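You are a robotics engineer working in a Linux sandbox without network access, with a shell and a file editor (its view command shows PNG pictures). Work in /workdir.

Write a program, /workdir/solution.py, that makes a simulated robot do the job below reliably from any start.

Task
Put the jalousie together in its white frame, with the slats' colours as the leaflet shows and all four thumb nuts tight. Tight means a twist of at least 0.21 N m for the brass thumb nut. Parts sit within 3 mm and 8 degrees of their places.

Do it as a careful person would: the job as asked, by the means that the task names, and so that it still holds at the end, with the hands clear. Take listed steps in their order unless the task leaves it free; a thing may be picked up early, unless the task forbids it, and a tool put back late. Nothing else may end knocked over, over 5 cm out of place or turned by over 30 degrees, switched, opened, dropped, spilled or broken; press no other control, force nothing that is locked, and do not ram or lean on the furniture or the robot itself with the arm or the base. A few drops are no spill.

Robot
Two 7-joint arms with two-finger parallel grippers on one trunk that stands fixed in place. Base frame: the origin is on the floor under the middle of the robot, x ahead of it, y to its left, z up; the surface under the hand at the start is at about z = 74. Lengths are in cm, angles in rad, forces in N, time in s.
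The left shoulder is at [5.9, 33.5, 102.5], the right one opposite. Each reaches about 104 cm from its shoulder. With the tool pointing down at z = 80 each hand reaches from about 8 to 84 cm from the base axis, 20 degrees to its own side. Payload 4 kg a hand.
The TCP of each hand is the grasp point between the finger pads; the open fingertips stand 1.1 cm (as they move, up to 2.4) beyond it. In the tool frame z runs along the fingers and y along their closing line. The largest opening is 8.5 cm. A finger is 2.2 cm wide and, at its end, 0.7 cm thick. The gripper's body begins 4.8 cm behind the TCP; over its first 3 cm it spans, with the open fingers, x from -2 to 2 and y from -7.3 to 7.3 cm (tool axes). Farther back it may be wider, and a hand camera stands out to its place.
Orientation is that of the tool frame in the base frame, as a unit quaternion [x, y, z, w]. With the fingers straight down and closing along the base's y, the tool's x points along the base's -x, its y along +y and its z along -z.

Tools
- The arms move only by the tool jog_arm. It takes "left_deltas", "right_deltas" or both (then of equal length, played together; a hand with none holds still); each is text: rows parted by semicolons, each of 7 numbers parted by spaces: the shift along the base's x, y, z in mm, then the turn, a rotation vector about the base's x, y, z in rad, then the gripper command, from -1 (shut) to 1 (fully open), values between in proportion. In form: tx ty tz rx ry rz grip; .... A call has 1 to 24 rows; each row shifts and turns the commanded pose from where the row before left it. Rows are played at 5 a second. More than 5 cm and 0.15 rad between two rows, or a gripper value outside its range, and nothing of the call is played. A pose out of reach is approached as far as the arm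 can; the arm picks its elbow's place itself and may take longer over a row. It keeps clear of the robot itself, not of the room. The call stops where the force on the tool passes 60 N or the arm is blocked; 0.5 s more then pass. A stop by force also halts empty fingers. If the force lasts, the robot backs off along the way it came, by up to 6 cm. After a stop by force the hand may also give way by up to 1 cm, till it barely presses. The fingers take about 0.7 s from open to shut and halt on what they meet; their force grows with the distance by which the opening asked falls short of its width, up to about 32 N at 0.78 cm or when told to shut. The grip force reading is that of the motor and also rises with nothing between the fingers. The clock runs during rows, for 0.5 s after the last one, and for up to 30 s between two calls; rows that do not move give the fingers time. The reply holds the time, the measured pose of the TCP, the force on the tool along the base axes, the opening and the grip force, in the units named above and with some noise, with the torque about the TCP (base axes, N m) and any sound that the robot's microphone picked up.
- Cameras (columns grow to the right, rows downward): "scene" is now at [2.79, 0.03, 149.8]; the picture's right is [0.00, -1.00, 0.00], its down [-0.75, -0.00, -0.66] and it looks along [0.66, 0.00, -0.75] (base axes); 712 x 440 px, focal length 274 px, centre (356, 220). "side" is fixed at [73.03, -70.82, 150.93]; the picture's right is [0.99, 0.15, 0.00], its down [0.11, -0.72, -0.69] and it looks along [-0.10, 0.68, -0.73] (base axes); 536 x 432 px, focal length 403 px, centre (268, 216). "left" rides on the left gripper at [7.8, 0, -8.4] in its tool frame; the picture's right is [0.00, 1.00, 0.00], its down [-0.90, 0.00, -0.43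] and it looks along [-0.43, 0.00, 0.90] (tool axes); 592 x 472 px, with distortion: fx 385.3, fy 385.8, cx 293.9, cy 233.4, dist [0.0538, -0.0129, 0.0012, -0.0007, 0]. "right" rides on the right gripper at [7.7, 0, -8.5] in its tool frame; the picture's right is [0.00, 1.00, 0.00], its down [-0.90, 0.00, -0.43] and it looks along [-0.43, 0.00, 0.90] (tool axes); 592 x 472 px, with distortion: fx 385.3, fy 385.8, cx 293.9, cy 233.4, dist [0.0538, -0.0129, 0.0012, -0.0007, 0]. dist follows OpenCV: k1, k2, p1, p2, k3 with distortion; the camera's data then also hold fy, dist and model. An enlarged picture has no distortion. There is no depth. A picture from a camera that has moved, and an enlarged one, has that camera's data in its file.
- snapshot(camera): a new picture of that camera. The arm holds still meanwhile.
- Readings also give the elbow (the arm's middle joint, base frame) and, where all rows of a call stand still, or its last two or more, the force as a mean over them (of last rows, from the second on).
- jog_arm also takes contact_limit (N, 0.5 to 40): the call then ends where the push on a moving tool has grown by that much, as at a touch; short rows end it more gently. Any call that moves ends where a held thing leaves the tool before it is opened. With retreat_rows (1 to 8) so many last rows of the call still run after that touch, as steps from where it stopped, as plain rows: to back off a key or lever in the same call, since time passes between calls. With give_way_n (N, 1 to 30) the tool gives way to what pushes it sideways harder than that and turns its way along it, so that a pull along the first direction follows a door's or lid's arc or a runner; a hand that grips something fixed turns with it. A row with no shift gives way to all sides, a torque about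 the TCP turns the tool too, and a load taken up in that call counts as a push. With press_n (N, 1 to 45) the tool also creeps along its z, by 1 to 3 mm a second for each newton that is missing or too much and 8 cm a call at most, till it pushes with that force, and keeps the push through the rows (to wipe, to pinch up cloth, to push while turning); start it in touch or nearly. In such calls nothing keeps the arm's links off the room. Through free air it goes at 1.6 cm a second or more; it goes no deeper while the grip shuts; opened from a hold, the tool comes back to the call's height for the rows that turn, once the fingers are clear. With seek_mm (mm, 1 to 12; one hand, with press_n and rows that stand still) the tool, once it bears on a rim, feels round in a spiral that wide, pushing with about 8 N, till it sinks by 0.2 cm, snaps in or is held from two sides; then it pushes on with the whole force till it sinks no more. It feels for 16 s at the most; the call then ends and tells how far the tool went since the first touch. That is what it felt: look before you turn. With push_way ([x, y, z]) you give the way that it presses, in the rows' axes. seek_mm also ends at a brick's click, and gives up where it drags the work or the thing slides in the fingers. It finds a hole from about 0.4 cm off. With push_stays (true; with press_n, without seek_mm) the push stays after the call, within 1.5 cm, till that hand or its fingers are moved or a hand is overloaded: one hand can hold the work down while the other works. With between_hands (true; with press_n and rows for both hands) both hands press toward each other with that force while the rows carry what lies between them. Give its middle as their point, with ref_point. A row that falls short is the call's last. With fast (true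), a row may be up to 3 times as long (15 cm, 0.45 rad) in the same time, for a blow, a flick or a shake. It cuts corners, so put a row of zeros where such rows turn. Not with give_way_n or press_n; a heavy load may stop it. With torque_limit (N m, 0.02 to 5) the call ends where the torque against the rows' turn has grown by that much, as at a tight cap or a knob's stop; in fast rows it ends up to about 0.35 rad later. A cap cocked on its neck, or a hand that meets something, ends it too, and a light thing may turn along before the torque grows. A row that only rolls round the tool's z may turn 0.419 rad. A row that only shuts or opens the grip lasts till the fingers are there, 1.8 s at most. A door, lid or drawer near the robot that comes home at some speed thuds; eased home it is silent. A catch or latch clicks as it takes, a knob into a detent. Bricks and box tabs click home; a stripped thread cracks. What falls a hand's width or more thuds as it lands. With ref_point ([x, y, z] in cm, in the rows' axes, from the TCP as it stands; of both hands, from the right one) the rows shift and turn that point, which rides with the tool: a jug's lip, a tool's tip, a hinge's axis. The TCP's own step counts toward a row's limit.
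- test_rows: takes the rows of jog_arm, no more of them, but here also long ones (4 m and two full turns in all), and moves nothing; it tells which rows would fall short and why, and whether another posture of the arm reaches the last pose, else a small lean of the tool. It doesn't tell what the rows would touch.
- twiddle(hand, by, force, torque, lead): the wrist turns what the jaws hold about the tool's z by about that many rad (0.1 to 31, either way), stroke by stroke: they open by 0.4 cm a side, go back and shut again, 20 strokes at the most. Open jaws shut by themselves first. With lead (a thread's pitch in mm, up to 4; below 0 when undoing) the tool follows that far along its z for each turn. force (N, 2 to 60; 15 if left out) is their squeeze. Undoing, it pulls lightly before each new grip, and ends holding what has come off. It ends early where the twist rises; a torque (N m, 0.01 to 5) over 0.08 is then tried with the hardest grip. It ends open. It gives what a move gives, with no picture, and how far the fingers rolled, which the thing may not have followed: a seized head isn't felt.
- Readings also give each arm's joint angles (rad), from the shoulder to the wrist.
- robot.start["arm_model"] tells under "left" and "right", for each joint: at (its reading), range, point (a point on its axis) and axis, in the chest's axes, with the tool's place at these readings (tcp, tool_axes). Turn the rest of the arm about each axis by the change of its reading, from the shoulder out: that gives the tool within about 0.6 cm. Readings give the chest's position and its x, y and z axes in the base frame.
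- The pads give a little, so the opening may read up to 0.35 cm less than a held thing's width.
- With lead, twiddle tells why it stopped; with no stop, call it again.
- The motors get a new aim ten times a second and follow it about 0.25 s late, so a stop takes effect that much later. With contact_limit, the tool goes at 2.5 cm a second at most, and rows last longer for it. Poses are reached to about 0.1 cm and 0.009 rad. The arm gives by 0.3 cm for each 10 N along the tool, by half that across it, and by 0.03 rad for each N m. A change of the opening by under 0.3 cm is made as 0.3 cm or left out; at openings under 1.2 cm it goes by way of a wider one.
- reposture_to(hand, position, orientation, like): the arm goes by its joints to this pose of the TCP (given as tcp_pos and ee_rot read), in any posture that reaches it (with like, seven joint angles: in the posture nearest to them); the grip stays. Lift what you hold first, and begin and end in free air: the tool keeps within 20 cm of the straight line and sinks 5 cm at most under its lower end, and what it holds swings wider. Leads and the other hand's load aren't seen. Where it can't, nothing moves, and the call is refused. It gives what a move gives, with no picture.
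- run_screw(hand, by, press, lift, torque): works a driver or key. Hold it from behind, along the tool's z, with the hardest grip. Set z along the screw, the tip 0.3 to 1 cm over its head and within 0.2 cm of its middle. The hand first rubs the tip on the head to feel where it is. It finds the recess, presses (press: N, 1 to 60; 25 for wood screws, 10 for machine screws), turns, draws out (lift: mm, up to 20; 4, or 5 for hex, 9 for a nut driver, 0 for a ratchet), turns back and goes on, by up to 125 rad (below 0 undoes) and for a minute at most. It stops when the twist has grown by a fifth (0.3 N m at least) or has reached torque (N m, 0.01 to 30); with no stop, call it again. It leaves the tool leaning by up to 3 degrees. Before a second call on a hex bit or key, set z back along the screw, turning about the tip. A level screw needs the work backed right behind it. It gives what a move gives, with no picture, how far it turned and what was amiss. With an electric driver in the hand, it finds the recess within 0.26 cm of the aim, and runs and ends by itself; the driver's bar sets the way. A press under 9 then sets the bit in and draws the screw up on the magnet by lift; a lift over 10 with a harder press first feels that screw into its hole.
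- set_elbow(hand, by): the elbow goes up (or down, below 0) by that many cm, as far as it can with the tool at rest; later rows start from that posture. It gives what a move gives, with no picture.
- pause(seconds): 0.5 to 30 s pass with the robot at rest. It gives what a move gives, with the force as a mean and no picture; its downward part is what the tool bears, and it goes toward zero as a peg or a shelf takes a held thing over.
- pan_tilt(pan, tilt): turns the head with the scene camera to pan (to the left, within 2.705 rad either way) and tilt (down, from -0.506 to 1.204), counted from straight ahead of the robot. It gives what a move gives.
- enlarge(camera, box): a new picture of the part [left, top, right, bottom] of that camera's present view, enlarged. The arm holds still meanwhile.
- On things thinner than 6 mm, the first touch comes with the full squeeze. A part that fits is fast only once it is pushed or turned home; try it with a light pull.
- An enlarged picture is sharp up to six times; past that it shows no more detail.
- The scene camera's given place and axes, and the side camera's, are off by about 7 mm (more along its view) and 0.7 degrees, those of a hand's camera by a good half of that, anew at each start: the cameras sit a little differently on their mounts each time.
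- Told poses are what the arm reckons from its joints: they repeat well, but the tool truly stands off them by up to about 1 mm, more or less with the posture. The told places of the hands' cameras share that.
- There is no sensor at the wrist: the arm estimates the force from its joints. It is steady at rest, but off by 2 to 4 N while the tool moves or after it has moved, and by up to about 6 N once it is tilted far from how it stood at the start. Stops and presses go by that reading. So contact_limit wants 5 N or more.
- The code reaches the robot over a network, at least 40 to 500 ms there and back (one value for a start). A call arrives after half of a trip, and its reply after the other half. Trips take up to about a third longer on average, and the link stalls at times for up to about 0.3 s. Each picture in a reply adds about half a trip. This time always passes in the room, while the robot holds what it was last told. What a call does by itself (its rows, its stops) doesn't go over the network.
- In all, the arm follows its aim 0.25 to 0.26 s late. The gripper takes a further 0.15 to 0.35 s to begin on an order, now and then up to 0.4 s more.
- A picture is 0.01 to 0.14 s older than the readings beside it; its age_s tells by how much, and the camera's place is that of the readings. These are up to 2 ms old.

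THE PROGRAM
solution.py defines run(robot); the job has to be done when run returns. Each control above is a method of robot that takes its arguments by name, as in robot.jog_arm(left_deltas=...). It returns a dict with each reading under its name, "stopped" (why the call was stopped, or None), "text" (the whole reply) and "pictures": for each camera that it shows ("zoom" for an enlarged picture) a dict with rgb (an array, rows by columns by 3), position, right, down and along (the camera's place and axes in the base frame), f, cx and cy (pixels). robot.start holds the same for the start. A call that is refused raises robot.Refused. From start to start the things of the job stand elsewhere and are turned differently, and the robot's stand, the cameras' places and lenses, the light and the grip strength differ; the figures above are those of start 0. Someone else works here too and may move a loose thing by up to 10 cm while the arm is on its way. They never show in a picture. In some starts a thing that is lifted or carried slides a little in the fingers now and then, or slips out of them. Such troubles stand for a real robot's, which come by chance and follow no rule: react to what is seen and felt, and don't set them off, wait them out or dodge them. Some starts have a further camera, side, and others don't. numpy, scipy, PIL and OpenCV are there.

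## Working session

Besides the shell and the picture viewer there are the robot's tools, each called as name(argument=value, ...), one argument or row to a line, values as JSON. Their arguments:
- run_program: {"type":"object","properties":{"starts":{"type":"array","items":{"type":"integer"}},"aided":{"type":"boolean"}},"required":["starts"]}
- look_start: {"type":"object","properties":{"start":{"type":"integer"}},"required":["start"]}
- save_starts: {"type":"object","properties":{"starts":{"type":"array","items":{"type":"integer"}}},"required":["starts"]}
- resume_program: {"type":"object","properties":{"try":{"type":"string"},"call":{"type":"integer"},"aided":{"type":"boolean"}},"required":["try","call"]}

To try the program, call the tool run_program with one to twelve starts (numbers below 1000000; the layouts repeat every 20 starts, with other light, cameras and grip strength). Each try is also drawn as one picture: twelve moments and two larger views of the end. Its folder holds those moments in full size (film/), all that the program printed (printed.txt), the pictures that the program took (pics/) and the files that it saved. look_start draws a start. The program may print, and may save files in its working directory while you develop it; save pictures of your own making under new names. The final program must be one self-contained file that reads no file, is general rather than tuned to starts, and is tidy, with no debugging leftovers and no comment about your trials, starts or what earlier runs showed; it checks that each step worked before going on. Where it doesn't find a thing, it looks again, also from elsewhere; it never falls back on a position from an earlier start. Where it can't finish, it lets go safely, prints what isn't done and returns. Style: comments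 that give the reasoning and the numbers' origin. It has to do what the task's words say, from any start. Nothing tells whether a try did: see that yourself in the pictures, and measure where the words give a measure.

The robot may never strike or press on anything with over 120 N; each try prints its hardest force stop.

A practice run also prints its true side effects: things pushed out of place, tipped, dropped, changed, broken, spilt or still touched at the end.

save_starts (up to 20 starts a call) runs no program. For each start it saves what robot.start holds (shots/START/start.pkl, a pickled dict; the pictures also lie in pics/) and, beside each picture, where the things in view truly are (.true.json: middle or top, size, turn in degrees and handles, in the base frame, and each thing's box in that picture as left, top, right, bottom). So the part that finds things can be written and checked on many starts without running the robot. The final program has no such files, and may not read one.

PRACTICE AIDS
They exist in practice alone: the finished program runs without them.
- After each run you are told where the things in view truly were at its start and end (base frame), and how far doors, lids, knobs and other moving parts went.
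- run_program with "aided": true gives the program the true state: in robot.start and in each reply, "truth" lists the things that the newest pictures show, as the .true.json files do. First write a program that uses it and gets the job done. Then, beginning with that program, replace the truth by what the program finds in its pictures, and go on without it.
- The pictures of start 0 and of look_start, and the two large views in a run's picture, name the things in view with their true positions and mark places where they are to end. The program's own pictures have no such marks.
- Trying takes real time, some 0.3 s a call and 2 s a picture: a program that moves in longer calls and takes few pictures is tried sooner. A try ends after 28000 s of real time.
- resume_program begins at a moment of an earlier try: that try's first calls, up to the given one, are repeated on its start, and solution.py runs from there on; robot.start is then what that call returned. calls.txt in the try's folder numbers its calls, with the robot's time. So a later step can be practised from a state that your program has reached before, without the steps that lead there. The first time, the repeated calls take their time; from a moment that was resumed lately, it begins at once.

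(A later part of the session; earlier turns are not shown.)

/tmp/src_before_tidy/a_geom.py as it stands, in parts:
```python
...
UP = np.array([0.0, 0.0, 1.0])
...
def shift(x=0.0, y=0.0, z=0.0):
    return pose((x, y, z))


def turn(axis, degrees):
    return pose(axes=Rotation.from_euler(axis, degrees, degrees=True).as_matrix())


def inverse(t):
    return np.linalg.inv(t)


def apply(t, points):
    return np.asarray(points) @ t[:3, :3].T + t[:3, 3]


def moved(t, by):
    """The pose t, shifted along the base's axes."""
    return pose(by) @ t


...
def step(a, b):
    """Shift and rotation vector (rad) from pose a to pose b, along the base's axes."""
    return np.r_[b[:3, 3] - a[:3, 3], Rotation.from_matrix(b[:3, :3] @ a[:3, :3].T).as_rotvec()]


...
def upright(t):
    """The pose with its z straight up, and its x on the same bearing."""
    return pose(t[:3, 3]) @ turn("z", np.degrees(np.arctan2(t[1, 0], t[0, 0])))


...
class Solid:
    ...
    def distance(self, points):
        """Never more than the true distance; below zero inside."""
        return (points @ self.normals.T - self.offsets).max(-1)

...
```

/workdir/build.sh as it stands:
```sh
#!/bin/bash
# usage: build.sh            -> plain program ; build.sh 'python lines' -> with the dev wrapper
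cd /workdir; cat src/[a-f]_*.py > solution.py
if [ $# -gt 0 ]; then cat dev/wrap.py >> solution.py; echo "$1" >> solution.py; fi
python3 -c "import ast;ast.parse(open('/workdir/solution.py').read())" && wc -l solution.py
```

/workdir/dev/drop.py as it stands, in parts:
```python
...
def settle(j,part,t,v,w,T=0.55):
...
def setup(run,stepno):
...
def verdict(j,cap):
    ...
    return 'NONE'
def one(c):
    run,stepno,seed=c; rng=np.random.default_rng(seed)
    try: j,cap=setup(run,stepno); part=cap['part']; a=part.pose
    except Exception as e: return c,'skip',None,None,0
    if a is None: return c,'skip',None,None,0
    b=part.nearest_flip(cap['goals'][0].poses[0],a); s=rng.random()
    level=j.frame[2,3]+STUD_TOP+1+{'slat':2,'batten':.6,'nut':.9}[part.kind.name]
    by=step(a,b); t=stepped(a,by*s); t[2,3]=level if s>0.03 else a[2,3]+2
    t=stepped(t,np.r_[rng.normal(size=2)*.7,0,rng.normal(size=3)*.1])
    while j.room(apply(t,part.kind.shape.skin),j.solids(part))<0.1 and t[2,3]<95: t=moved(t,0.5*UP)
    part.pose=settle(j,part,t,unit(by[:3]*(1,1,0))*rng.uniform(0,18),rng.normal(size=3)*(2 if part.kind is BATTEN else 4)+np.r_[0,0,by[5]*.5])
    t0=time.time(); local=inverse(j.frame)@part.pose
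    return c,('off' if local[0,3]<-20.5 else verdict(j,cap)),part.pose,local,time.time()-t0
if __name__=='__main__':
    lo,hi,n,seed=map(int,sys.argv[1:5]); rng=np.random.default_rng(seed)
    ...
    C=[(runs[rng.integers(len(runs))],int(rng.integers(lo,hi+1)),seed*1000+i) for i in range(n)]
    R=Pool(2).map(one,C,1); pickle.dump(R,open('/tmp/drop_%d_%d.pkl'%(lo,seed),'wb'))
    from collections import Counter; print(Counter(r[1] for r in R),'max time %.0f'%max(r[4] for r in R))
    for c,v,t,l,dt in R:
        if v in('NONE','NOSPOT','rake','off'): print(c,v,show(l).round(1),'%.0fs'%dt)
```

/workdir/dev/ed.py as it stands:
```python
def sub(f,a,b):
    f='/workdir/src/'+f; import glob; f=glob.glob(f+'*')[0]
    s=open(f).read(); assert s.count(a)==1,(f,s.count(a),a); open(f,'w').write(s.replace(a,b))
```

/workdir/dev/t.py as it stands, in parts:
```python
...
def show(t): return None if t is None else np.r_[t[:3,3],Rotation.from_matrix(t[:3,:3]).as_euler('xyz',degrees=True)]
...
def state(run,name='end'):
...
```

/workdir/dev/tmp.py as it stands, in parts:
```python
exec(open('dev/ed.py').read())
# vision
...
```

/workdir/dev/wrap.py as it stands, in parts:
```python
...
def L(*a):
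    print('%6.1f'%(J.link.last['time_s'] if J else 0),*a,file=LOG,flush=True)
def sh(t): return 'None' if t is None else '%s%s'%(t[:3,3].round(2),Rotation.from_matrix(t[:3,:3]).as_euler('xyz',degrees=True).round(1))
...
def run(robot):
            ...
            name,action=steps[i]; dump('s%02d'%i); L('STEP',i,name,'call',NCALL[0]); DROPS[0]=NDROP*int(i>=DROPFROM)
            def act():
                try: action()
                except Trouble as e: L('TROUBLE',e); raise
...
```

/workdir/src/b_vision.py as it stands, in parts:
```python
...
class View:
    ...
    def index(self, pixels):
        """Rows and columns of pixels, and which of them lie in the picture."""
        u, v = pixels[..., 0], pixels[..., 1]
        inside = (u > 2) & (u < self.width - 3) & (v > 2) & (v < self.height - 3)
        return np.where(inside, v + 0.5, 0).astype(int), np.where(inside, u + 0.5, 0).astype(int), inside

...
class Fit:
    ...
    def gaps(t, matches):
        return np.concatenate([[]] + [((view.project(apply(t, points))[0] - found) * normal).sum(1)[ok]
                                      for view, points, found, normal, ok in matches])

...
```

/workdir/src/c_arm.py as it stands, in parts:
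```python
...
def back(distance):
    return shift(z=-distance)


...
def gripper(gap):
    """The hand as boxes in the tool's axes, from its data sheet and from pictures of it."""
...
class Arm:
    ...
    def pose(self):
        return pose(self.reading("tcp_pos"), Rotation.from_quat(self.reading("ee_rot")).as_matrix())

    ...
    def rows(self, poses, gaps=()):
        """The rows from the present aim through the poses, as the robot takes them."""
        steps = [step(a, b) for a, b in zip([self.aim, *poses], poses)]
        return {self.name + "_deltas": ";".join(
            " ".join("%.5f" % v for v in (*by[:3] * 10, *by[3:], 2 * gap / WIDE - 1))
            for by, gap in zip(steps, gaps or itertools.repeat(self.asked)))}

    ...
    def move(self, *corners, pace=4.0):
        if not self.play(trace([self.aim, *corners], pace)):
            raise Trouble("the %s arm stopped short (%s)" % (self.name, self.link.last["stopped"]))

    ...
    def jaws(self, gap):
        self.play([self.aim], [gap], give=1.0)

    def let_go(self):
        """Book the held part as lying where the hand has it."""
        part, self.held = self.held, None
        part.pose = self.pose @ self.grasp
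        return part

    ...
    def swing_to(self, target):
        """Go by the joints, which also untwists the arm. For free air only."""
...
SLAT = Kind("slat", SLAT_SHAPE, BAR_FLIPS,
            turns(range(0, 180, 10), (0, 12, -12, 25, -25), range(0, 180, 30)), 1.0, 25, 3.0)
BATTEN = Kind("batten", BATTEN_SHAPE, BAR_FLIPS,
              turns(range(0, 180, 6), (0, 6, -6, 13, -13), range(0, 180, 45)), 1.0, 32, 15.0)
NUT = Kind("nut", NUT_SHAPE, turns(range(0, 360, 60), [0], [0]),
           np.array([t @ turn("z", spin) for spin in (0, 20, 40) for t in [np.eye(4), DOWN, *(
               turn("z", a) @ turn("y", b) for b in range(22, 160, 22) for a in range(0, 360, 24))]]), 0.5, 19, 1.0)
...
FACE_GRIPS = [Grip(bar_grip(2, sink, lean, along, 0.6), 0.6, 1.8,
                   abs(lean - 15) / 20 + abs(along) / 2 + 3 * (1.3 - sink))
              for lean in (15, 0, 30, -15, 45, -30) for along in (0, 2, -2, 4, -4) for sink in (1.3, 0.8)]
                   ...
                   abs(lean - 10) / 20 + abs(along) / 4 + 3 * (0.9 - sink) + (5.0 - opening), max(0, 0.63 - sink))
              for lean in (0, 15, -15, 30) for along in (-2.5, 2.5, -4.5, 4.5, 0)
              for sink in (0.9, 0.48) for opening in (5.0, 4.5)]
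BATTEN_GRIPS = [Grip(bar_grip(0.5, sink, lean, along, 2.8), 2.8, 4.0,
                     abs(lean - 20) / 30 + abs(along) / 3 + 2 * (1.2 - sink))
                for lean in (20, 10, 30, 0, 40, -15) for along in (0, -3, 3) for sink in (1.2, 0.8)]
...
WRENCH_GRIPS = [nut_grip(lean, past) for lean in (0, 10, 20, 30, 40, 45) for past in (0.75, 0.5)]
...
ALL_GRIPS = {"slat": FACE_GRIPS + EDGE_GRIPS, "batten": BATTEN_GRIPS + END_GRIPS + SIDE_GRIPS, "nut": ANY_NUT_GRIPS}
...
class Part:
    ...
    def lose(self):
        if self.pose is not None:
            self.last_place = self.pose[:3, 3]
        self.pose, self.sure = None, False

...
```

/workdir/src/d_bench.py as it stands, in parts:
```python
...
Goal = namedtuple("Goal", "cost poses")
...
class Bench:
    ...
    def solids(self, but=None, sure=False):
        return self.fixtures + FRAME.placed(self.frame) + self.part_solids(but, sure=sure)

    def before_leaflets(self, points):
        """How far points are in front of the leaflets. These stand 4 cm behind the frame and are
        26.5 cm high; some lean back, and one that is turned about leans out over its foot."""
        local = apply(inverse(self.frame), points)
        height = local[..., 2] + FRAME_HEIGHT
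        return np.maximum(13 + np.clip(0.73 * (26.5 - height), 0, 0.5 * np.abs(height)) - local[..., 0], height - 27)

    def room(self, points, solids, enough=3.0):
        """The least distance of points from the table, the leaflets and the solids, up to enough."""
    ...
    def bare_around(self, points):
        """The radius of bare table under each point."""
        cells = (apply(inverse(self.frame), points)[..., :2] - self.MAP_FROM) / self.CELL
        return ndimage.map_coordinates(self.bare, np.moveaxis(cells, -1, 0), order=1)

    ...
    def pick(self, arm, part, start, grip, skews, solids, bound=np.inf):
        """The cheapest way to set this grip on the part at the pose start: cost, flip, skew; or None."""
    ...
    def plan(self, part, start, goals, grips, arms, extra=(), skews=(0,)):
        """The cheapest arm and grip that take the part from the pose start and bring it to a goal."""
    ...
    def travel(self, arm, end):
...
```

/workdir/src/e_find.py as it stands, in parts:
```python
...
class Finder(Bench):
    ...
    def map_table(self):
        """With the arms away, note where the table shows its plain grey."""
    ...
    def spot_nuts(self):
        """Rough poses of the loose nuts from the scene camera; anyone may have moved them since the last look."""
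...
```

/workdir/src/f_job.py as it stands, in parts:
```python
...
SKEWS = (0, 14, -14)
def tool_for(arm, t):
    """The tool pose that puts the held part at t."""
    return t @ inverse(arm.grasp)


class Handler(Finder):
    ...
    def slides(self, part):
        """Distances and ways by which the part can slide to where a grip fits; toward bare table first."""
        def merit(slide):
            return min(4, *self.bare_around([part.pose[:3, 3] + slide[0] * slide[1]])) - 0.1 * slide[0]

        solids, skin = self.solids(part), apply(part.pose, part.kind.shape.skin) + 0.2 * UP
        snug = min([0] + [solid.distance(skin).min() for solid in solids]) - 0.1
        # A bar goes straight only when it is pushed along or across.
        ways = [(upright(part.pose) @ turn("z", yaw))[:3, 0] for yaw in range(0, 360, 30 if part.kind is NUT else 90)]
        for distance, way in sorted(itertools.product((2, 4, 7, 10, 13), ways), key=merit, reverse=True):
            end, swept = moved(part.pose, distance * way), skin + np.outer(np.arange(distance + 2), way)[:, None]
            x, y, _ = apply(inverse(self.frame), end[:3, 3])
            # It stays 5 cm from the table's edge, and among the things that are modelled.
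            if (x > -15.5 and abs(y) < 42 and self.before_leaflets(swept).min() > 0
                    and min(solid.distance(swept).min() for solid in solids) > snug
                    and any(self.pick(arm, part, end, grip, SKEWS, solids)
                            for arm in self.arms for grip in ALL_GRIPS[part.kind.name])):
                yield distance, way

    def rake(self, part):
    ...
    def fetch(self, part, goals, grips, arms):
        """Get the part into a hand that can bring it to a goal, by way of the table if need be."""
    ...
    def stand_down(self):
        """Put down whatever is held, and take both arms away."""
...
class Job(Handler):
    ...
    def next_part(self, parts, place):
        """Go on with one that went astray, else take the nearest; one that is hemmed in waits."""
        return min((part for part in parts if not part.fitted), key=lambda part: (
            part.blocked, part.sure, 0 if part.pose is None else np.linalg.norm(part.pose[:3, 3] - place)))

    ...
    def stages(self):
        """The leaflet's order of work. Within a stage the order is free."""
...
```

```bash
cd /workdir && python - <<'E'
s=open('dev/drop.py').read()
a=s.index('def one(c):'); b=s.index("if __name__")
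s=s[:a]+'''_ROWS={}
def carried(run,stepno):
    """The part's poses in all rows of its carry, by a dry run of the real code."""
    if (run,stepno) in _ROWS: return _ROWS[run,stepno]
    j=state(run,'s%02d'%stepno); rows=[]
    if stepno>=9 and all(n.pose is None for n in j.nuts): j.nuts=state(run,'s%02d'%min(stepno+1,14)).nuts
    for arm in j.arms:
        def put(t,arm=arm):
            arm.aim=t; j.link.last[arm.name+'_tcp_pos']=t[:3,3]; j.link.last[arm.name+'_ee_rot']=Rotation.from_matrix(t[:3,:3]).as_quat()
        def play(poses,gaps=(),arm=arm,put=put,**k):
            if arm.held and 'contact_limit' not in k or arm.held and sys._getframe(2).f_code.co_name=='lift':
                for a,b in zip([arm.aim,*poses],poses): rows.append((b@arm.grasp,step(a@arm.grasp,b@arm.grasp)*5))
            if gaps: arm.asked=gaps[-1]
            j.link.last[arm.name+'_finger_gap']=arm.width if arm.held else arm.asked
            put(poses[-1]); return True
        arm.play=play; arm.can_follow=lambda p:True; arm.swing_to=put; arm.settle=lambda t:None
    def close_on(arm,part,plan):
        t=part.pose@plan.flip; arm.swing_to(t@plan.grip.tool); arm.held,arm.grasp,arm.width,part.pose=part,inverse(plan.grip.tool),plan.grip.width,None; arm.asked=0; j.link.last[arm.name+'_finger_gap']=arm.width
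    def gauge(arm): raise Done
    j.close_on=close_on; j.gauge=gauge; j.locate=lambda p:None; j.spot_nuts=lambda:None
    try: sum(j.stages(),[])[stepno][1]()
    except Done: pass
    _ROWS[run,stepno]=rows; return rows
def one(c):
    run,stepno,seed=c; rng=np.random.default_rng(seed)
    try: j,cap=setup(run,stepno); part=cap['part']; rows=carried(run,stepno); t,v=rows[rng.integers(len(rows))]
    except Exception as e: return c,'skip',None,None,0
    part.pose=settle(j,part,t,v[:3]*(1,1,.3)+rng.normal(size=3)*3,v[3:]+rng.normal(size=3)*(1 if part.kind is BATTEN else 3))
    t0=time.time(); local=inverse(j.frame)@part.pose; v='off' if local[0,3]<-20.5 else verdict(j,cap)
    if v in('NONE','rake') and part.kind is SLAT and local[1,3]>14:
        for s in j.slats:
            if s is not part and not s.fitted: s.pose=None
        v+='/'+verdict(j,cap)
    return c,v,part.pose,local,time.time()-t0
'''+s[b:]
s=s.replace("    R=Pool(2).map(one,C,1)","    C.sort(); R=Pool(2).map(one,C,6)").replace("if v in('NONE','NOSPOT','rake','off')","if v not in('skip','direct','aside')")
open('dev/drop.py','w').write(s)
E
export OMP_NUM_THREADS=1 OPENBLAS_NUM_THREADS=1; python - <<'E'
src=open('/workdir/dev/drop.py').read().split("if __name__")[0]; exec(src)
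for run,k in (('024_start40',1),('024_start40',8),('024_start59',4),('024_start52',6),('024_start40',9),('024_start40',12)):
    f=state(run,'s01').frame
    print(run,k,' '.join('%.0f,%.0f,%.0f'%tuple((inverse(f)@t)[:3,3]) for t,v in carried(run,k)))
E
time timeout 500 python dev/drop.py 1 8 400 2
```

```text
024_start40 1 1,19,-1 1,19,-1 1,19,-0 1,19,0 1,19,1 1,19,1 1,19,1 1,19,4 1,19,4 -1,19,4 -4,19,4 -7,19,4 -10,19,4 -13,19,4 -16,19,4 -16,19,4 -16,17,4 -16,15,4 -16,13,4 -16,11,4 -16,9,4 -16,7,4 -16,5,4 -16,3,4 -16,0,4 -16,-2,4 -16,-4,4 -16,-6,4 -16,-8,4 -16,-8,4 -16,-8,2 -16,-8,-1 -16,-8,-1 -16,-8,-2 -16,-8,-1 -16,-8,-1 -16,-8,-1 -16,-8,1 -16,-8,4 -16,-8,6 -16,-8,6 -15,-8,6 -14,-9,6 -12,-9,6 -11,-10,6 -10,-10,6 -9,-11,6 -8,-11,6 -6,-11,6 -5,-12,6 -4,-12,6 -3,-13,6 -1,-13,6 -0,-13,6 -0,-13,6 -0,-13,4 -0,-13,4
024_start40 8 2,38,-1 2,38,-1 2,38,-0 2,38,0 2,38,1 2,38,1 -1,38,1 -4,38,1 -7,38,1 -10,38,1 -13,38,1 -16,38,1 -16,38,1 -16,35,1 -16,32,1 -16,30,1 -16,27,1 -16,24,1 -16,21,1 -16,18,1 -16,15,1 -16,12,1 -16,9,1 -16,7,1 -16,4,1 -16,1,1 -16,-2,1 -16,-5,1 -16,-8,1 -16,-8,1 -16,-8,-1 -16,-8,-1 -16,-8,-2 -16,-8,-1 -16,-8,-1 -16,-8,-1 -16,-7,-1 -16,-6,-0 -16,-5,-0 -16,-4,0 -16,-3,1 -16,-2,1 -16,-1,1 -16,0,2 -16,1,2 -16,2,2 -16,3,3 -16,5,3 -16,6,4 -16,6,4 -13,6,4 -11,6,4 -8,6,4 -5,6,4 -3,6,4 -0,6,4 -0,6,4
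024_start59 4 2,33,-1 2,33,-1 2,33,-0 2,33,0 2,33,1 2,33,1 2,33,1 -1,33,1 -4,33,1 -7,33,1 -10,33,1 -13,33,1 -15,33,1 -15,33,1 -15,31,1 -15,30,1 -15,28,1 -15,27,1 -15,26,0 -15,24,0 -15,23,0 -15,21,-0 -15,20,-0 -15,18,-0 -15,17,-1 -15,15,-1 -16,14,-1 -16,14,-1 -16,14,-2 -16,14,-1 -16,14,-1 -16,14,-1 -16,13,-1 -16,11,-0 -16,10,-0 -16,8,0 -16,7,1 -16,5,1 -16,4,1 -16,2,2 -16,1,2 -16,-1,2 -16,-2,3 -16,-4,3 -16,-5,4 -16,-5,4 -13,-5,4 -10,-5,4 -8,-5,4 -5,-5,4 -3,-5,4 -0,-5,4 -0,-5,4
024_start52 6 2,35,-1 2,35,-1 2,35,-0 2,35,0 2,35,1 2,35,1 -1,35,1 -4,35,1 -7,35,1 -10,35,1 -12,35,1 -15,35,1 -15,35,1 -15,33,1 -15,30,1 -15,27,1 -15,25,1 -15,22,1 -15,19,1 -15,16,1 -15,14,1 -15,11,1 -15,8,1 -15,6,1 -15,3,1 -16,0,1 -16,0,1 -16,0,-1 -16,0,-1 -16,0,-2 -16,0,-1 -16,0,-1 -16,0,-1 -16,-0,-1 -16,-0,-0 -16,-0,-0 -16,-0,0 -16,-0,1 -16,0,1 -16,0,1 -16,0,2 -16,0,2 -16,0,2 -15,0,3 -15,0,3 -15,0,4 -15,0,4 -13,0,4 -10,0,4 -8,0,4 -5,0,4 -3,0,4 -0,0,4 -0,0,4
024_start40 9 -2,-21,-2 -2,-21,-1 -2,-21,-1 -2,-21,-1 -2,-21,2 -2,-21,4 -2,-21,4 -2,-20,4 -2,-18,4 -2,-17,4 -2,-15,4 -3,-14,4 -3,-12,4 -3,-10,4 -4,-9,4 -4,-7,4 -4,-5,4 -5,-4,4 -5,-2,4 -5,0,5 -5,0,5 -3,0,5 -0,0,5 2,0,5 5,0,5 7,0,5 7,0,5
024_start40 12 0,-32,-2 0,-32,-2 0,-32,-1 0,-32,-1 1,-30,-1 2,-27,0 3,-25,1 4,-22,2 5,-20,3 6,-17,3 7,-15,4 7,-12,5 7,-12,5
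Counter({'aside': 319, 'direct': 64, 'rake': 6, 'rake/aside': 4, 'NONE': 3, 'rake/rake': 2, 'rake/direct': 1, 'NONE/NONE': 1}) max time 12
('024_start40', 1, 2080) rake [ -0.2 -16.8  -3.3 -70.2  -0.3   0.9] 3s
('024_start40', 1, 2184) rake [ -2.6 -15.6  -3.1 118.2  -0.    0. ] 2s
('024_start40', 1, 2384) NONE [  -1.6  -18.1   -3.1 -105.7   -3.3    0.9] 3s
('024_start45', 1, 2048) NONE [  -1.2  -17.9   -3.1 -112.4   -1.5    2.5] 4s
('024_start45', 1, 2066) rake [ -1.3 -17.1  -3.3 -74.   -0.    0. ] 3s
('024_start45', 1, 2265) rake [  0.1 -16.7  -3.3 -69.5  -0.1   0.5] 4s
('024_start59', 1, 2089) rake [ -1.6 -16.4  -2.9  97.9   0.6  -6.1] 4s
('024_start59', 1, 2120) rake [ -0.6 -17.1  -2.4  82.4   0.1  -6.4] 5s
('024_start59', 1, 2324) rake/rake [  1.8  16.9  -2.2 102.3   0.7  -3.1] 11s
('024_start59', 2, 2098) rake/direct [ 2.3 29.6 -0.7 51.2  2.   5.1] 4s
('024_start59', 2, 2099) NONE/NONE [ 1.4 16.  -2.2 91.7  3.7 -2.8] 12s
('024_start59', 2, 2201) NONE [   0.3  -17.6   -3.5 -101.4    0.9    4.2] 3s
('024_start59', 2, 2372) rake/aside [  1.7  30.7  -0.7 -48.4  -0.   -1.7] 5s
('024_start59', 3, 2101) rake/aside [  0.9  16.9  -2.7 133.5   0.1  -1.1] 5s
('024_start59', 3, 2214) rake/aside [  1.3  22.3  -1.9 -90.5  -0.1   0. ] 6s
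('024_start59', 3, 2333) rake/aside [  2.5  22.2  -1.9 -90.5  -0.   -0.2] 6s
('024_start59', 5, 2056) rake/rake [ 0.5 15.7 -3.1 61.8 -0.   0.1] 7s
real	3m24.550s
user	6m42.202s
sys	0m1.133s
```

```bash
cd /workdir && export OMP_NUM_THREADS=1 OPENBLAS_NUM_THREADS=1; cat > dev/q15.py <<'E'
src=open('/workdir/dev/drop.py').read().split("if __name__")[0]; exec(src)
for f in sys.argv[1:]:
  for c,v,t,l,dt in pickle.load(open(f,'rb')):
    if not v.endswith('NONE'): continue
    j,cap=setup(*c[:2]); p=cap['part']; p.pose=t
    if '/' in v or l[1,3]>14:
        for s in j.slats:
            if s is not p and not s.fitted: s.pose=None
    sl=list(j.slides(p)); solids=j.solids(p); skin=apply(t,p.kind.shape.skin)+0.2*UP
    way=(upright(t))[:3,0]; way=way*-np.sign(way[0])
    pen=[round(min(s.distance(skin+d*way).min() for s in solids),2) for d in range(0,15,2)]
    pk=[d for d in (2,4,7,10,13,16) if any(j.pick(a,p,moved(t,d*way),g,SKEWS,solids) for a in j.arms for g in ALL_GRIPS[p.kind.name])]
    print(c,show(l).round(1),'slides',[(d,w[:2].round(1).tolist()) for d,w in sl][:4],'pen',np.array(pen),pk)
E
python dev/q15.py /tmp/drop_1_2.pkl /tmp/drop_1_1.pkl
```

```text
('024_start40', 1, 2384) [  -1.6  -18.1   -3.1 -105.7   -3.3    0.9] slides [] pen [ 0.05 -0.39 -0.42 -0.29 -0.15 -0.09 -0.11 -0.14] [13, 16]
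('024_start45', 1, 2048) [  -1.2  -17.9   -3.1 -112.4   -1.5    2.5] slides [] pen [ 0.   -0.16 -0.12 -0.19 -0.25 -0.27 -0.26 -0.26] [13, 16]
('024_start59', 2, 2099) [ 1.4 16.  -2.2 91.7  3.7 -2.8] slides [] pen [-0.02 -0.01 -0.06 -0.16 -0.28 -0.41 -0.02  0.18] [7, 10, 13, 16]
('024_start59', 2, 2201) [   0.3  -17.6   -3.5 -101.4    0.9    4.2] slides [] pen [ 0.01  0.01 -0.37 -0.37 -0.31 -0.28 -0.37 -0.43] [13, 16]
('024_start40', 1, 1009) [  2.3  16.4  -2.2 100.9  -1.1   4.6] slides [] pen [ 0.14  0.02 -0.14 -0.16 -0.17 -0.17 -0.17 -0.18] [10, 13, 16]
('024_start45', 1, 1036) [  0.9   9.   -1.7  89.4 -20.7   4.7] slides [(2, [0.1, -1.0]), (4, [0.1, -1.0]), (7, [0.1, -1.0])] pen [ 0.15 -1.01 -1.33 -1.46 -1.47 -1.2  -0.68 -0.07] [2, 4, 7, 10, 13, 16]
('024_start40', 7, 1056) [  1.6   6.2  -1.5  91.1 -22.5 -17.2] slides [] pen [ 0.05 -0.75 -1.33 -1.43 -1.47 -1.38 -0.93 -0.35] [2, 4, 7, 10, 13, 16]
('024_start59', 2, 1115) [  2.2  17.3  -2.2 114.8  -6.3  15. ] slides [] pen [ 0.   -0.45 -0.97 -1.05 -1.   -0.96 -0.97 -0.99] [2, 4, 7, 10, 13, 16]
('024_start52', 5, 1136) [  1.2   1.2  -1.5  94.3 -20.7 -13.4] slides [(2, [0.2, 1.0])] pen [ 0.14 -0.91 -1.46 -1.46 -1.45 -1.25 -0.69 -0.17] [2, 4, 7, 10, 13, 16]
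('024_start59', 3, 1146) [  0.7   8.9  -1.7  90.6 -20.7  -2.1] slides [(2, [-0.0, -1.0]), (4, [-0.0, -1.0]), (7, [-0.0, -1.0])] pen [ 0.15 -1.01 -1.38 -1.45 -1.41 -1.1  -0.58 -0.05] [2, 4, 7, 10, 13, 16]
```

```bash
cd /workdir && python - <<'E'
exec(open('dev/ed.py').read())
sub('f_','''        """Distances and ways by which the part can slide to where a grip fits; toward bare table first."""
        def merit(slide):
            return min(4, *self.bare_around([part.pose[:3, 3] + slide[0] * slide[1]])) - 0.1 * slide[0]

        solids, skin = self.solids(part), apply(part.pose, part.kind.shape.skin) + 0.2 * UP
        snug = min([0] + [solid.distance(skin).min() for solid in solids]) - 0.1
        # A bar goes straight only when it is pushed along or across.
        ways = [(upright(part.pose) @ turn("z", yaw))[:3, 0] for yaw in range(0, 360, 30 if part.kind is NUT else 90)]
        for distance, way in sorted(itertools.product((2, 4, 7, 10, 13), ways), key=merit, reverse=True):
            end, swept = moved(part.pose, distance * way), skin + np.outer(np.arange(distance + 2), way)[:, None]
            x, y, _ = apply(inverse(self.frame), end[:3, 3])
            # It stays 5 cm from the table's edge, and among the things that are modelled.
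            if (x > -15.5 and abs(y) < 42 and self.before_leaflets(swept).min() > 0
                    and min(solid.distance(swept).min() for solid in solids) > snug
                    and any(self.pick(arm, part, end, grip, SKEWS, solids)
                            for arm in self.arms for grip in ALL_GRIPS[part.kind.name])):
                yield distance, way
''','''        """Distances and ways by which the part can slide to where a grip fits; free ones to bare table first."""
        solids, skin = self.solids(part), apply(part.pose, part.kind.shape.skin) + 0.2 * UP
        snug = min([0] + [solid.distance(skin).min() for solid in solids])
        # A bar goes straight only when it is pushed along or across, or led by a gap beside the frame.
        ways = [(upright(part.pose) @ turn("z", yaw))[:3, 0] for yaw in range(0, 360, 30 if part.kind is NUT else 90)]
        found = []
        for distance, way in itertools.product((2, 4, 7, 10, 13), ways + [-self.frame[:3, 0]]):
            end, swept = moved(part.pose, distance * way), skin + np.outer(np.arange(distance + 2), way)[:, None]
            x, y, _ = apply(inverse(self.frame), end[:3, 3])
            rubs = max(0.1, snug - min(solid.distance(swept).min() for solid in solids))
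            # It stays 5 cm from the table's edge and among the things that are modelled. It turns or rides
            # up by itself where it rubs by half a centimetre.
            if x > -15.5 and abs(y) < 42 and self.before_leaflets(swept).min() > 0 and rubs < 0.55:
                found.append((8 * rubs + 0.1 * distance - min(4, *self.bare_around([end[:3, 3]])), distance, way))
        for _, distance, way in sorted(found, key=lambda slide: slide[0]):
            if any(self.pick(arm, part, moved(part.pose, distance * way), grip, SKEWS, solids)
                   for arm in self.arms for grip in ALL_GRIPS[part.kind.name]):
                yield distance, way
''')
sub('c_','''for along in (-2.5, 2.5, -4.5, 4.5, 0)
''','''for along in (-2.5, 2.5, -4.5, 4.5, 0, -6, 6)
''')
E
cat > dev/redo.py <<'E'
src=open('/workdir/dev/drop.py').read().split("if __name__")[0]; exec(src)
def again(r):
    c,v,t,l,dt=r; j,cap=setup(*c[:2]); p=cap['part']; p.pose=t; t0=time.time()
    if p.kind is SLAT and l[1,3]>14:
        for s in j.slats:
            if s is not p and not s.fitted: s.pose=None
    return c,v,verdict(j,cap),show(l).round(1),round(time.time()-t0)
R=[r for f in sys.argv[1:] for r in pickle.load(open(f,'rb')) if r[1].endswith(('NONE','rake'))]
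for x in Pool(2).map(again,R,1): print(*x)
E
export OMP_NUM_THREADS=1 OPENBLAS_NUM_THREADS=1; python dev/redo.py /tmp/drop_1_2.pkl /tmp/drop_1_1.pkl
```

```text
('024_start40', 1, 2080) rake rake [ -0.2 -16.8  -3.3 -70.2  -0.3   0.9] 5
('024_start40', 1, 2184) rake rake [ -2.6 -15.6  -3.1 118.2  -0.    0. ] 5
('024_start40', 1, 2384) NONE rake [  -1.6  -18.1   -3.1 -105.7   -3.3    0.9] 7
('024_start45', 1, 2048) NONE rake [  -1.2  -17.9   -3.1 -112.4   -1.5    2.5] 7
('024_start45', 1, 2066) rake rake [ -1.3 -17.1  -3.3 -74.   -0.    0. ] 5
('024_start45', 1, 2265) rake rake [  0.1 -16.7  -3.3 -69.5  -0.1   0.5] 8
('024_start59', 1, 2089) rake rake [ -1.6 -16.4  -2.9  97.9   0.6  -6.1] 5
('024_start59', 1, 2120) rake rake [ -0.6 -17.1  -2.4  82.4   0.1  -6.4] 8
('024_start59', 1, 2324) rake/rake rake [  1.8  16.9  -2.2 102.3   0.7  -3.1] 8
('024_start59', 2, 2099) NONE/NONE rake [ 1.4 16.  -2.2 91.7  3.7 -2.8] 12
('024_start59', 2, 2201) NONE rake [   0.3  -17.6   -3.5 -101.4    0.9    4.2] 12
('024_start59', 5, 2056) rake/rake rake [ 0.5 15.7 -3.1 61.8 -0.   0.1] 4
('024_start40', 2, 1002) rake aside [ -0.3  17.3  -2.6 -48.1  -1.1  -0. ] 0
('024_start59', 4, 1005) rake aside [ 1.6 30.  -2.  89.5 -0.   2.6] 1
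('024_start40', 1, 1009) NONE rake [  2.3  16.4  -2.2 100.9  -1.1   4.6] 8
('024_start59', 3, 1012) rake rake [  0.6  16.8  -2.2 -78.1  -0.8   4.7] 7
('024_start45', 4, 1022) rake aside [ 0.9 30.9 -2.  89.8 -0.2  3.1] 1
('024_start45', 5, 1030) rake aside [  1.4  16.9  -2.7 130.3  -0.6   0.5] 0
('024_start45', 1, 1036) NONE aside [  0.9   9.   -1.7  89.4 -20.7   4.7] 5
('024_start52', 5, 1037) rake rake [ -0.4  16.6  -2.2 -77.1  -0.5   1.3] 5
('024_start40', 5, 1042) rake rake [ -0.6  16.9  -2.2 -75.8   0.2  -2.2] 5
('024_start59', 7, 1047) rake rake [ 0.8 15.7 -3.1 61.8 -0.   0. ] 7
('024_start40', 7, 1056) NONE aside [  1.6   6.2  -1.5  91.1 -22.5 -17.2] 1
('024_start52', 7, 1057) rake rake [-0.8 15.4 -2.8 49.9  0.  -0. ] 4
('024_start45', 4, 1059) rake aside [ 1.6 14.7 -1.4 25.5 -8.1 -3.9] 2
('024_start52', 4, 1092) rake aside [  1.6  32.6  -2.  -90.8   0.    1.4] 1
('024_start52', 4, 1095) rake rake [  1.5  16.9  -2.2 -77.1   0.8  -3. ] 5
('024_start40', 6, 1099) rake aside [-0.1 30.6 -2.  89.6 -0.2  0.9] 1
('024_start59', 2, 1115) NONE aside [  2.2  17.3  -2.2 114.8  -6.3  15. ] 0
('024_start40', 7, 1134) rake rake [  2.   15.8  -2.3 101.2  -0.    1.1] 9
('024_start52', 5, 1136) NONE aside [  1.2   1.2  -1.5  94.3 -20.7 -13.4] 1
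('024_start52', 1, 1140) rake rake [ 0.7 15.2 -2.6 39.8 -0.  -0. ] 6
('024_start59', 3, 1146) NONE aside [  0.7   8.9  -1.7  90.6 -20.7  -2.1] 1
('024_start59', 2, 1158) rake aside [  1.5  26.2  -0.4 -33.5  -0.1  -0. ] 0
('024_start52', 8, 1167) rake rake [ 0.9 15.7 -3.  70.5  0.   0.1] 5
('024_start45', 3, 1196) rake rake [ 2.3 15.8 -3.1 61.8 -0.   0.3] 7
```

```bash
cd /workdir && export OMP_NUM_THREADS=1 OPENBLAS_NUM_THREADS=1; time timeout 250 python dev/drop.py 9 10 300 3;  time timeout 320 python dev/drop.py 11 14 200 3
```

```text
Counter({'direct': 257, 'aside': 34, 'rake': 5, 'NONE': 4}) max time 30
('024_start45', 9, 3007) NONE [ 11.5   0.2  -3.2 152.1   0.  -90.2] 4s
('024_start45', 9, 3222) NONE [  11.7    0.1   -3.8 -180.    -0.   -89.8] 2s
('024_start45', 10, 3066) rake [-10.8   0.4  -2.8 -81.5  -0.   90.2] 4s
('024_start52', 9, 3242) rake [ 12.3  -0.5  -2.8 -98.6   0.   90.3] 4s
('024_start52', 9, 3265) NONE [  11.8   -0.1   -3.8 -180.     0.    90.1] 2s
('024_start52', 10, 3025) rake [ -12.4    0.4   -3.8 -179.7   -0.    92.4] 30s
('024_start59', 9, 3256) NONE [  11.4    0.    -3.2 -152.1   -0.    90.1] 3s
('024_start59', 10, 3041) rake [ -11.2    0.6   -2.7 -165.8    3.1   93.7] 6s
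('024_start59', 10, 3268) rake [ -11.5    0.9   -2.7 -165.2    3.    92. ] 5s
Counter({'direct': 129, 'aside': 67, 'NONE': 4}) max time 69
('024_start40', 11, 3106) NONE [  1.5  10.6  -1.2 -89.9  71.6   0. ] 45s
('024_start45', 11, 3007) NONE [ 12.3   9.8  -3.1  17.8 -47.6  28.3] 18s
('024_start45', 11, 3145) NONE [ -1.2  10.6  -1.2 -90.1 -71.    0.1] 69s
('024_start59', 11, 3146) NONE [ 12.3  14.3  -3.  -78.2  -0.1  41.2] 7s
real	2m0.125s
user	3m51.048s
sys	0m0.799s

real	3m57.154s
user	7m48.558s
sys	0m0.443s
```

```bash
cd /workdir && python - <<'E'
s=open('dev/wrap.py').read()
s=s.replace("""            def act():
""","""            if i in PLACES: place_drop(i,*PLACES[i])
            def act():
""")
s+='''PLACES={}
def place_drop(i,x,y,roll,yaw):
    try:
        if i<=8: part=J.next_part([s for s in J.slats if s.colour==J.colours[i-1]],J.frame[:3,3]); grips=FACE_GRIPS
        elif i<=10: J.spot_nuts(); part=J.next_part(J.battens,J.frame[:3,3]); grips=BATTEN_GRIPS
        else: J.spot_nuts(); part=J.next_part([n for n in J.nuts if n.pose is not None],J.frame[:3,3]); grips=WRENCH_GRIPS
        t=J.frame@shift(x+RNG.normal()*.4,y+RNG.normal()*.3,-3)@turn('z',yaw+RNG.normal()*3)@turn('x',roll)
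        while J.room(apply(t,part.kind.shape.skin),J.solids(part))<1.0 or J.room(apply(t@grips[0].tool,gripper(3).skin),J.solids(part))<1.0: t=moved(t,.3*UP)
        plan=J.fetch(part,[Goal(0,[t]),Goal(0,[t@turn('z',180)])],grips,J.arms); arm=plan.arm
        J.travel(arm,tool_for(arm,plan.goal.poses[0])); arm.let_go(); L('  INJECT placed',sh(inverse(J.frame)@part.pose)); arm.jaws(arm.width+1); part.lose(); arm.move(arm.aim@back(4))
    except Trouble as e: L('  placing failed',e)
    J.stand_down(); J.map_table()
'''
open('dev/wrap.py','w').write(s)
E
./build.sh 'ONLY=[0,1,2,3,4,5,6,9,10]; PLACES={1:(0,-16.2,35,0),2:(1,16.3,-25,0),3:(1.8,7,20,8),4:(0,-16.5,-15,0),5:(1,16,25,0),6:(1.5,28,40,0),9:(-0.5,-16.8,30,0),10:(-11,0,0,90)}'
```

```text
2098 solution.py
```

run_program(
  starts=[213,214],
  aided=true,
)

```text
start 213: the program ran to its end; ended at 2248 s after 1214 calls; force stops 0; side effects: none; picture: runs/029_start213/film.png
truly, at the start (base frame, cm): jalousie slat middle [65.5, 32.6, 76.8], turned -90.0 degrees; jalousie slat middle [65.5, 21.8, 76.8], turned -90.0 degrees; jalousie slat middle [65.5, 29.9, 76.8], turned -90.0 degrees; jalousie slat middle [65.5, 19.1, 76.8], turned -90.0 degrees; jalousie slat middle [65.5, 27.2, 76.8], turned -90.0 degrees; jalousie slat middle [65.5, 16.4, 76.8], turned -90.0 degrees; jalousie slat middle [65.5, 24.5, 76.8], turned -90.0 degrees; jalousie slat middle [65.5, 13.7, 76.8], turned -90.0 degrees; cover batten middle [62.2, -27.0, 76.3], turned 0.0 degrees; cover batten middle [62.2, -32.8, 76.3], turned 0.0 degrees; brass thumb nut middle [70.0, -47.7, 74.9], turned 164.0 degrees; brass thumb nut middle [48.1, -41.9, 74.9], turned 115.0 degrees; brass thumb nut middle [50.5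, -20.1, 74.9], turned 45.0 degrees; brass thumb nut middle [74.2, -41.4, 74.9], turned -29.0 degrees; jalousie frame middle [64.0, -5.5, 77.3], turned -90.0 degrees
truly, at the end (base frame, cm): jalousie slat middle [64.1, -6.8, 76.3], turned 90.0 degrees; jalousie slat middle [64.0, -4.1, 76.3], turned -90.0 degrees; jalousie slat middle [64.2, -22.5, 74.6], turned -90.0 degrees; jalousie slat middle [64.1, -9.5, 76.3], turned -90.0 degrees; jalousie slat middle [64.1, -12.2, 76.3], turned 90.0 degrees; jalousie slat middle [64.5, 2.4, 76.6], turned 0.0 degrees; jalousie slat middle [64.0, -1.4, 76.3], turned 90.0 degrees; jalousie slat middle [64.1, -14.9, 76.3], turned -90.0 degrees; cover batten middle [71.5, -5.5, 79.4], turned 90.0 degrees; cover batten middle [71.5, -5.5, 80.4], turned 90.0 degrees; brass thumb nut middle [70.0, -47.7, 74.9], turned 164.0 degrees; brass thumb nut middle [48.1, -41.9, 74.9], turned 115.0 degrees; brass thumb nut middle [50.5, -20.1, 74.9], turned 45.0 degrees; brass thumb nut middle [74.2, -41.4, 74.9], turned -29.0 degrees; trigger stick middle [52.7, -67.1, 80.8], turned -90.0 degrees; lever rest middle [53.0, -62.2, 78.3], turned -90.0 degrees
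slat 2: the slat lies where no grip fits
slat 3: the fingers met something beside the slat
slat 4: the slat lies where no grip fits
slat 5: the slat lies where no grip fits
slat 5: the slat lies where no grip fits
slat 5: the fingers met something beside the slat
slat 5: the slat has moved
the far batten: the batten isn't to be seen in its place
the far batten: a loose batten isn't to be found
the far batten: the batten isn't home
the far batten: the batten isn't home
the far batten: the batten isn't home
FAILED the far batten
the near batten: a loose batten isn't to be found
the near batten: a loose batten isn't to be found
FAILED the near batten
NOT DONE t 2247.5 pics 308

start 214: the program ran to its end; ended at 1162 s after 648 calls; force stops 0; side effects: none; picture: runs/029_start214/film.png
truly, at the start (base frame, cm): jalousie slat middle [60.5, 27.6, 76.8], turned -90.0 degrees; jalousie slat middle [60.5, 16.8, 76.8], turned -90.0 degrees; jalousie slat middle [60.5, 24.9, 76.8], turned -90.0 degrees; jalousie slat middle [60.5, 14.1, 76.8], turned -90.0 degrees; jalousie slat middle [60.5, 22.2, 76.8], turned -90.0 degrees; jalousie slat middle [60.5, 11.4, 76.8], turned -90.0 degrees; jalousie slat middle [60.5, 19.5, 76.8], turned -90.0 degrees; jalousie slat middle [60.5, 8.7, 76.8], turned -90.0 degrees; cover batten middle [57.2, -32.0, 76.3], turned 0.0 degrees; cover batten middle [57.2, -37.8, 76.3], turned 0.0 degrees; brass thumb nut middle [56.5, -50.0, 74.9], turned -133.0 degrees; brass thumb nut middle [48.0, -49.7, 75.2], turned -37.0 degrees; brass thumb nut middle [44.0, -27.5, 74.9], turned -93.0 degrees; brass thumb nut middle [51.4, -42.6, 75.7], turned 89.0 degrees; jalousie frame middle [59.0, -10.5, 77.3], turned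 -90.0 degrees; peg cap middle [48.0, -57.7, 75.8], turned -90.0 degrees
truly, at the end (base frame, cm): jalousie slat middle [59.1, -11.8, 76.3], turned 90.0 degrees; jalousie slat middle [59.1, -9.1, 76.3], turned -90.0 degrees; jalousie slat middle [59.3, -27.5, 74.8], turned -82.0 degrees; jalousie slat middle [59.9, 14.2, 76.8], turned -90.0 degrees; jalousie slat middle [59.2, -17.2, 76.3], turned -90.0 degrees; jalousie slat middle [59.2, -14.5, 76.3], turned -90.0 degrees; jalousie slat middle [59.1, -6.4, 76.3], turned 90.0 degrees; jalousie slat middle [59.2, -19.9, 76.3], turned -90.0 degrees; cover batten middle [66.4, -10.5, 78.8], turned 90.0 degrees; cover batten middle [51.8, -10.5, 78.8], turned 90.0 degrees; brass thumb nut middle [56.5, -50.0, 74.9], turned -133.0 degrees; brass thumb nut middle [48.0, -49.7, 75.2], turned -37.0 degrees; brass thumb nut middle [44.0, -27.5, 74.9], turned -93.0 degrees; brass thumb nut middle [51.4, -42.6, 75.7], turned 89.0 degrees; trigger stick middle [48.0, -72.3, 80.7], turned -90.0 degrees; lever rest middle [48.0, -67.2, 78.3], turned -90.0 degrees
slat 2: the slat lies where no grip fits
slat 4: the slat lies where no grip fits
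slat 6: the slat lies where no grip fits
the near batten: a batten slipped out of the left hand
done t 1161.4 pics 144
```

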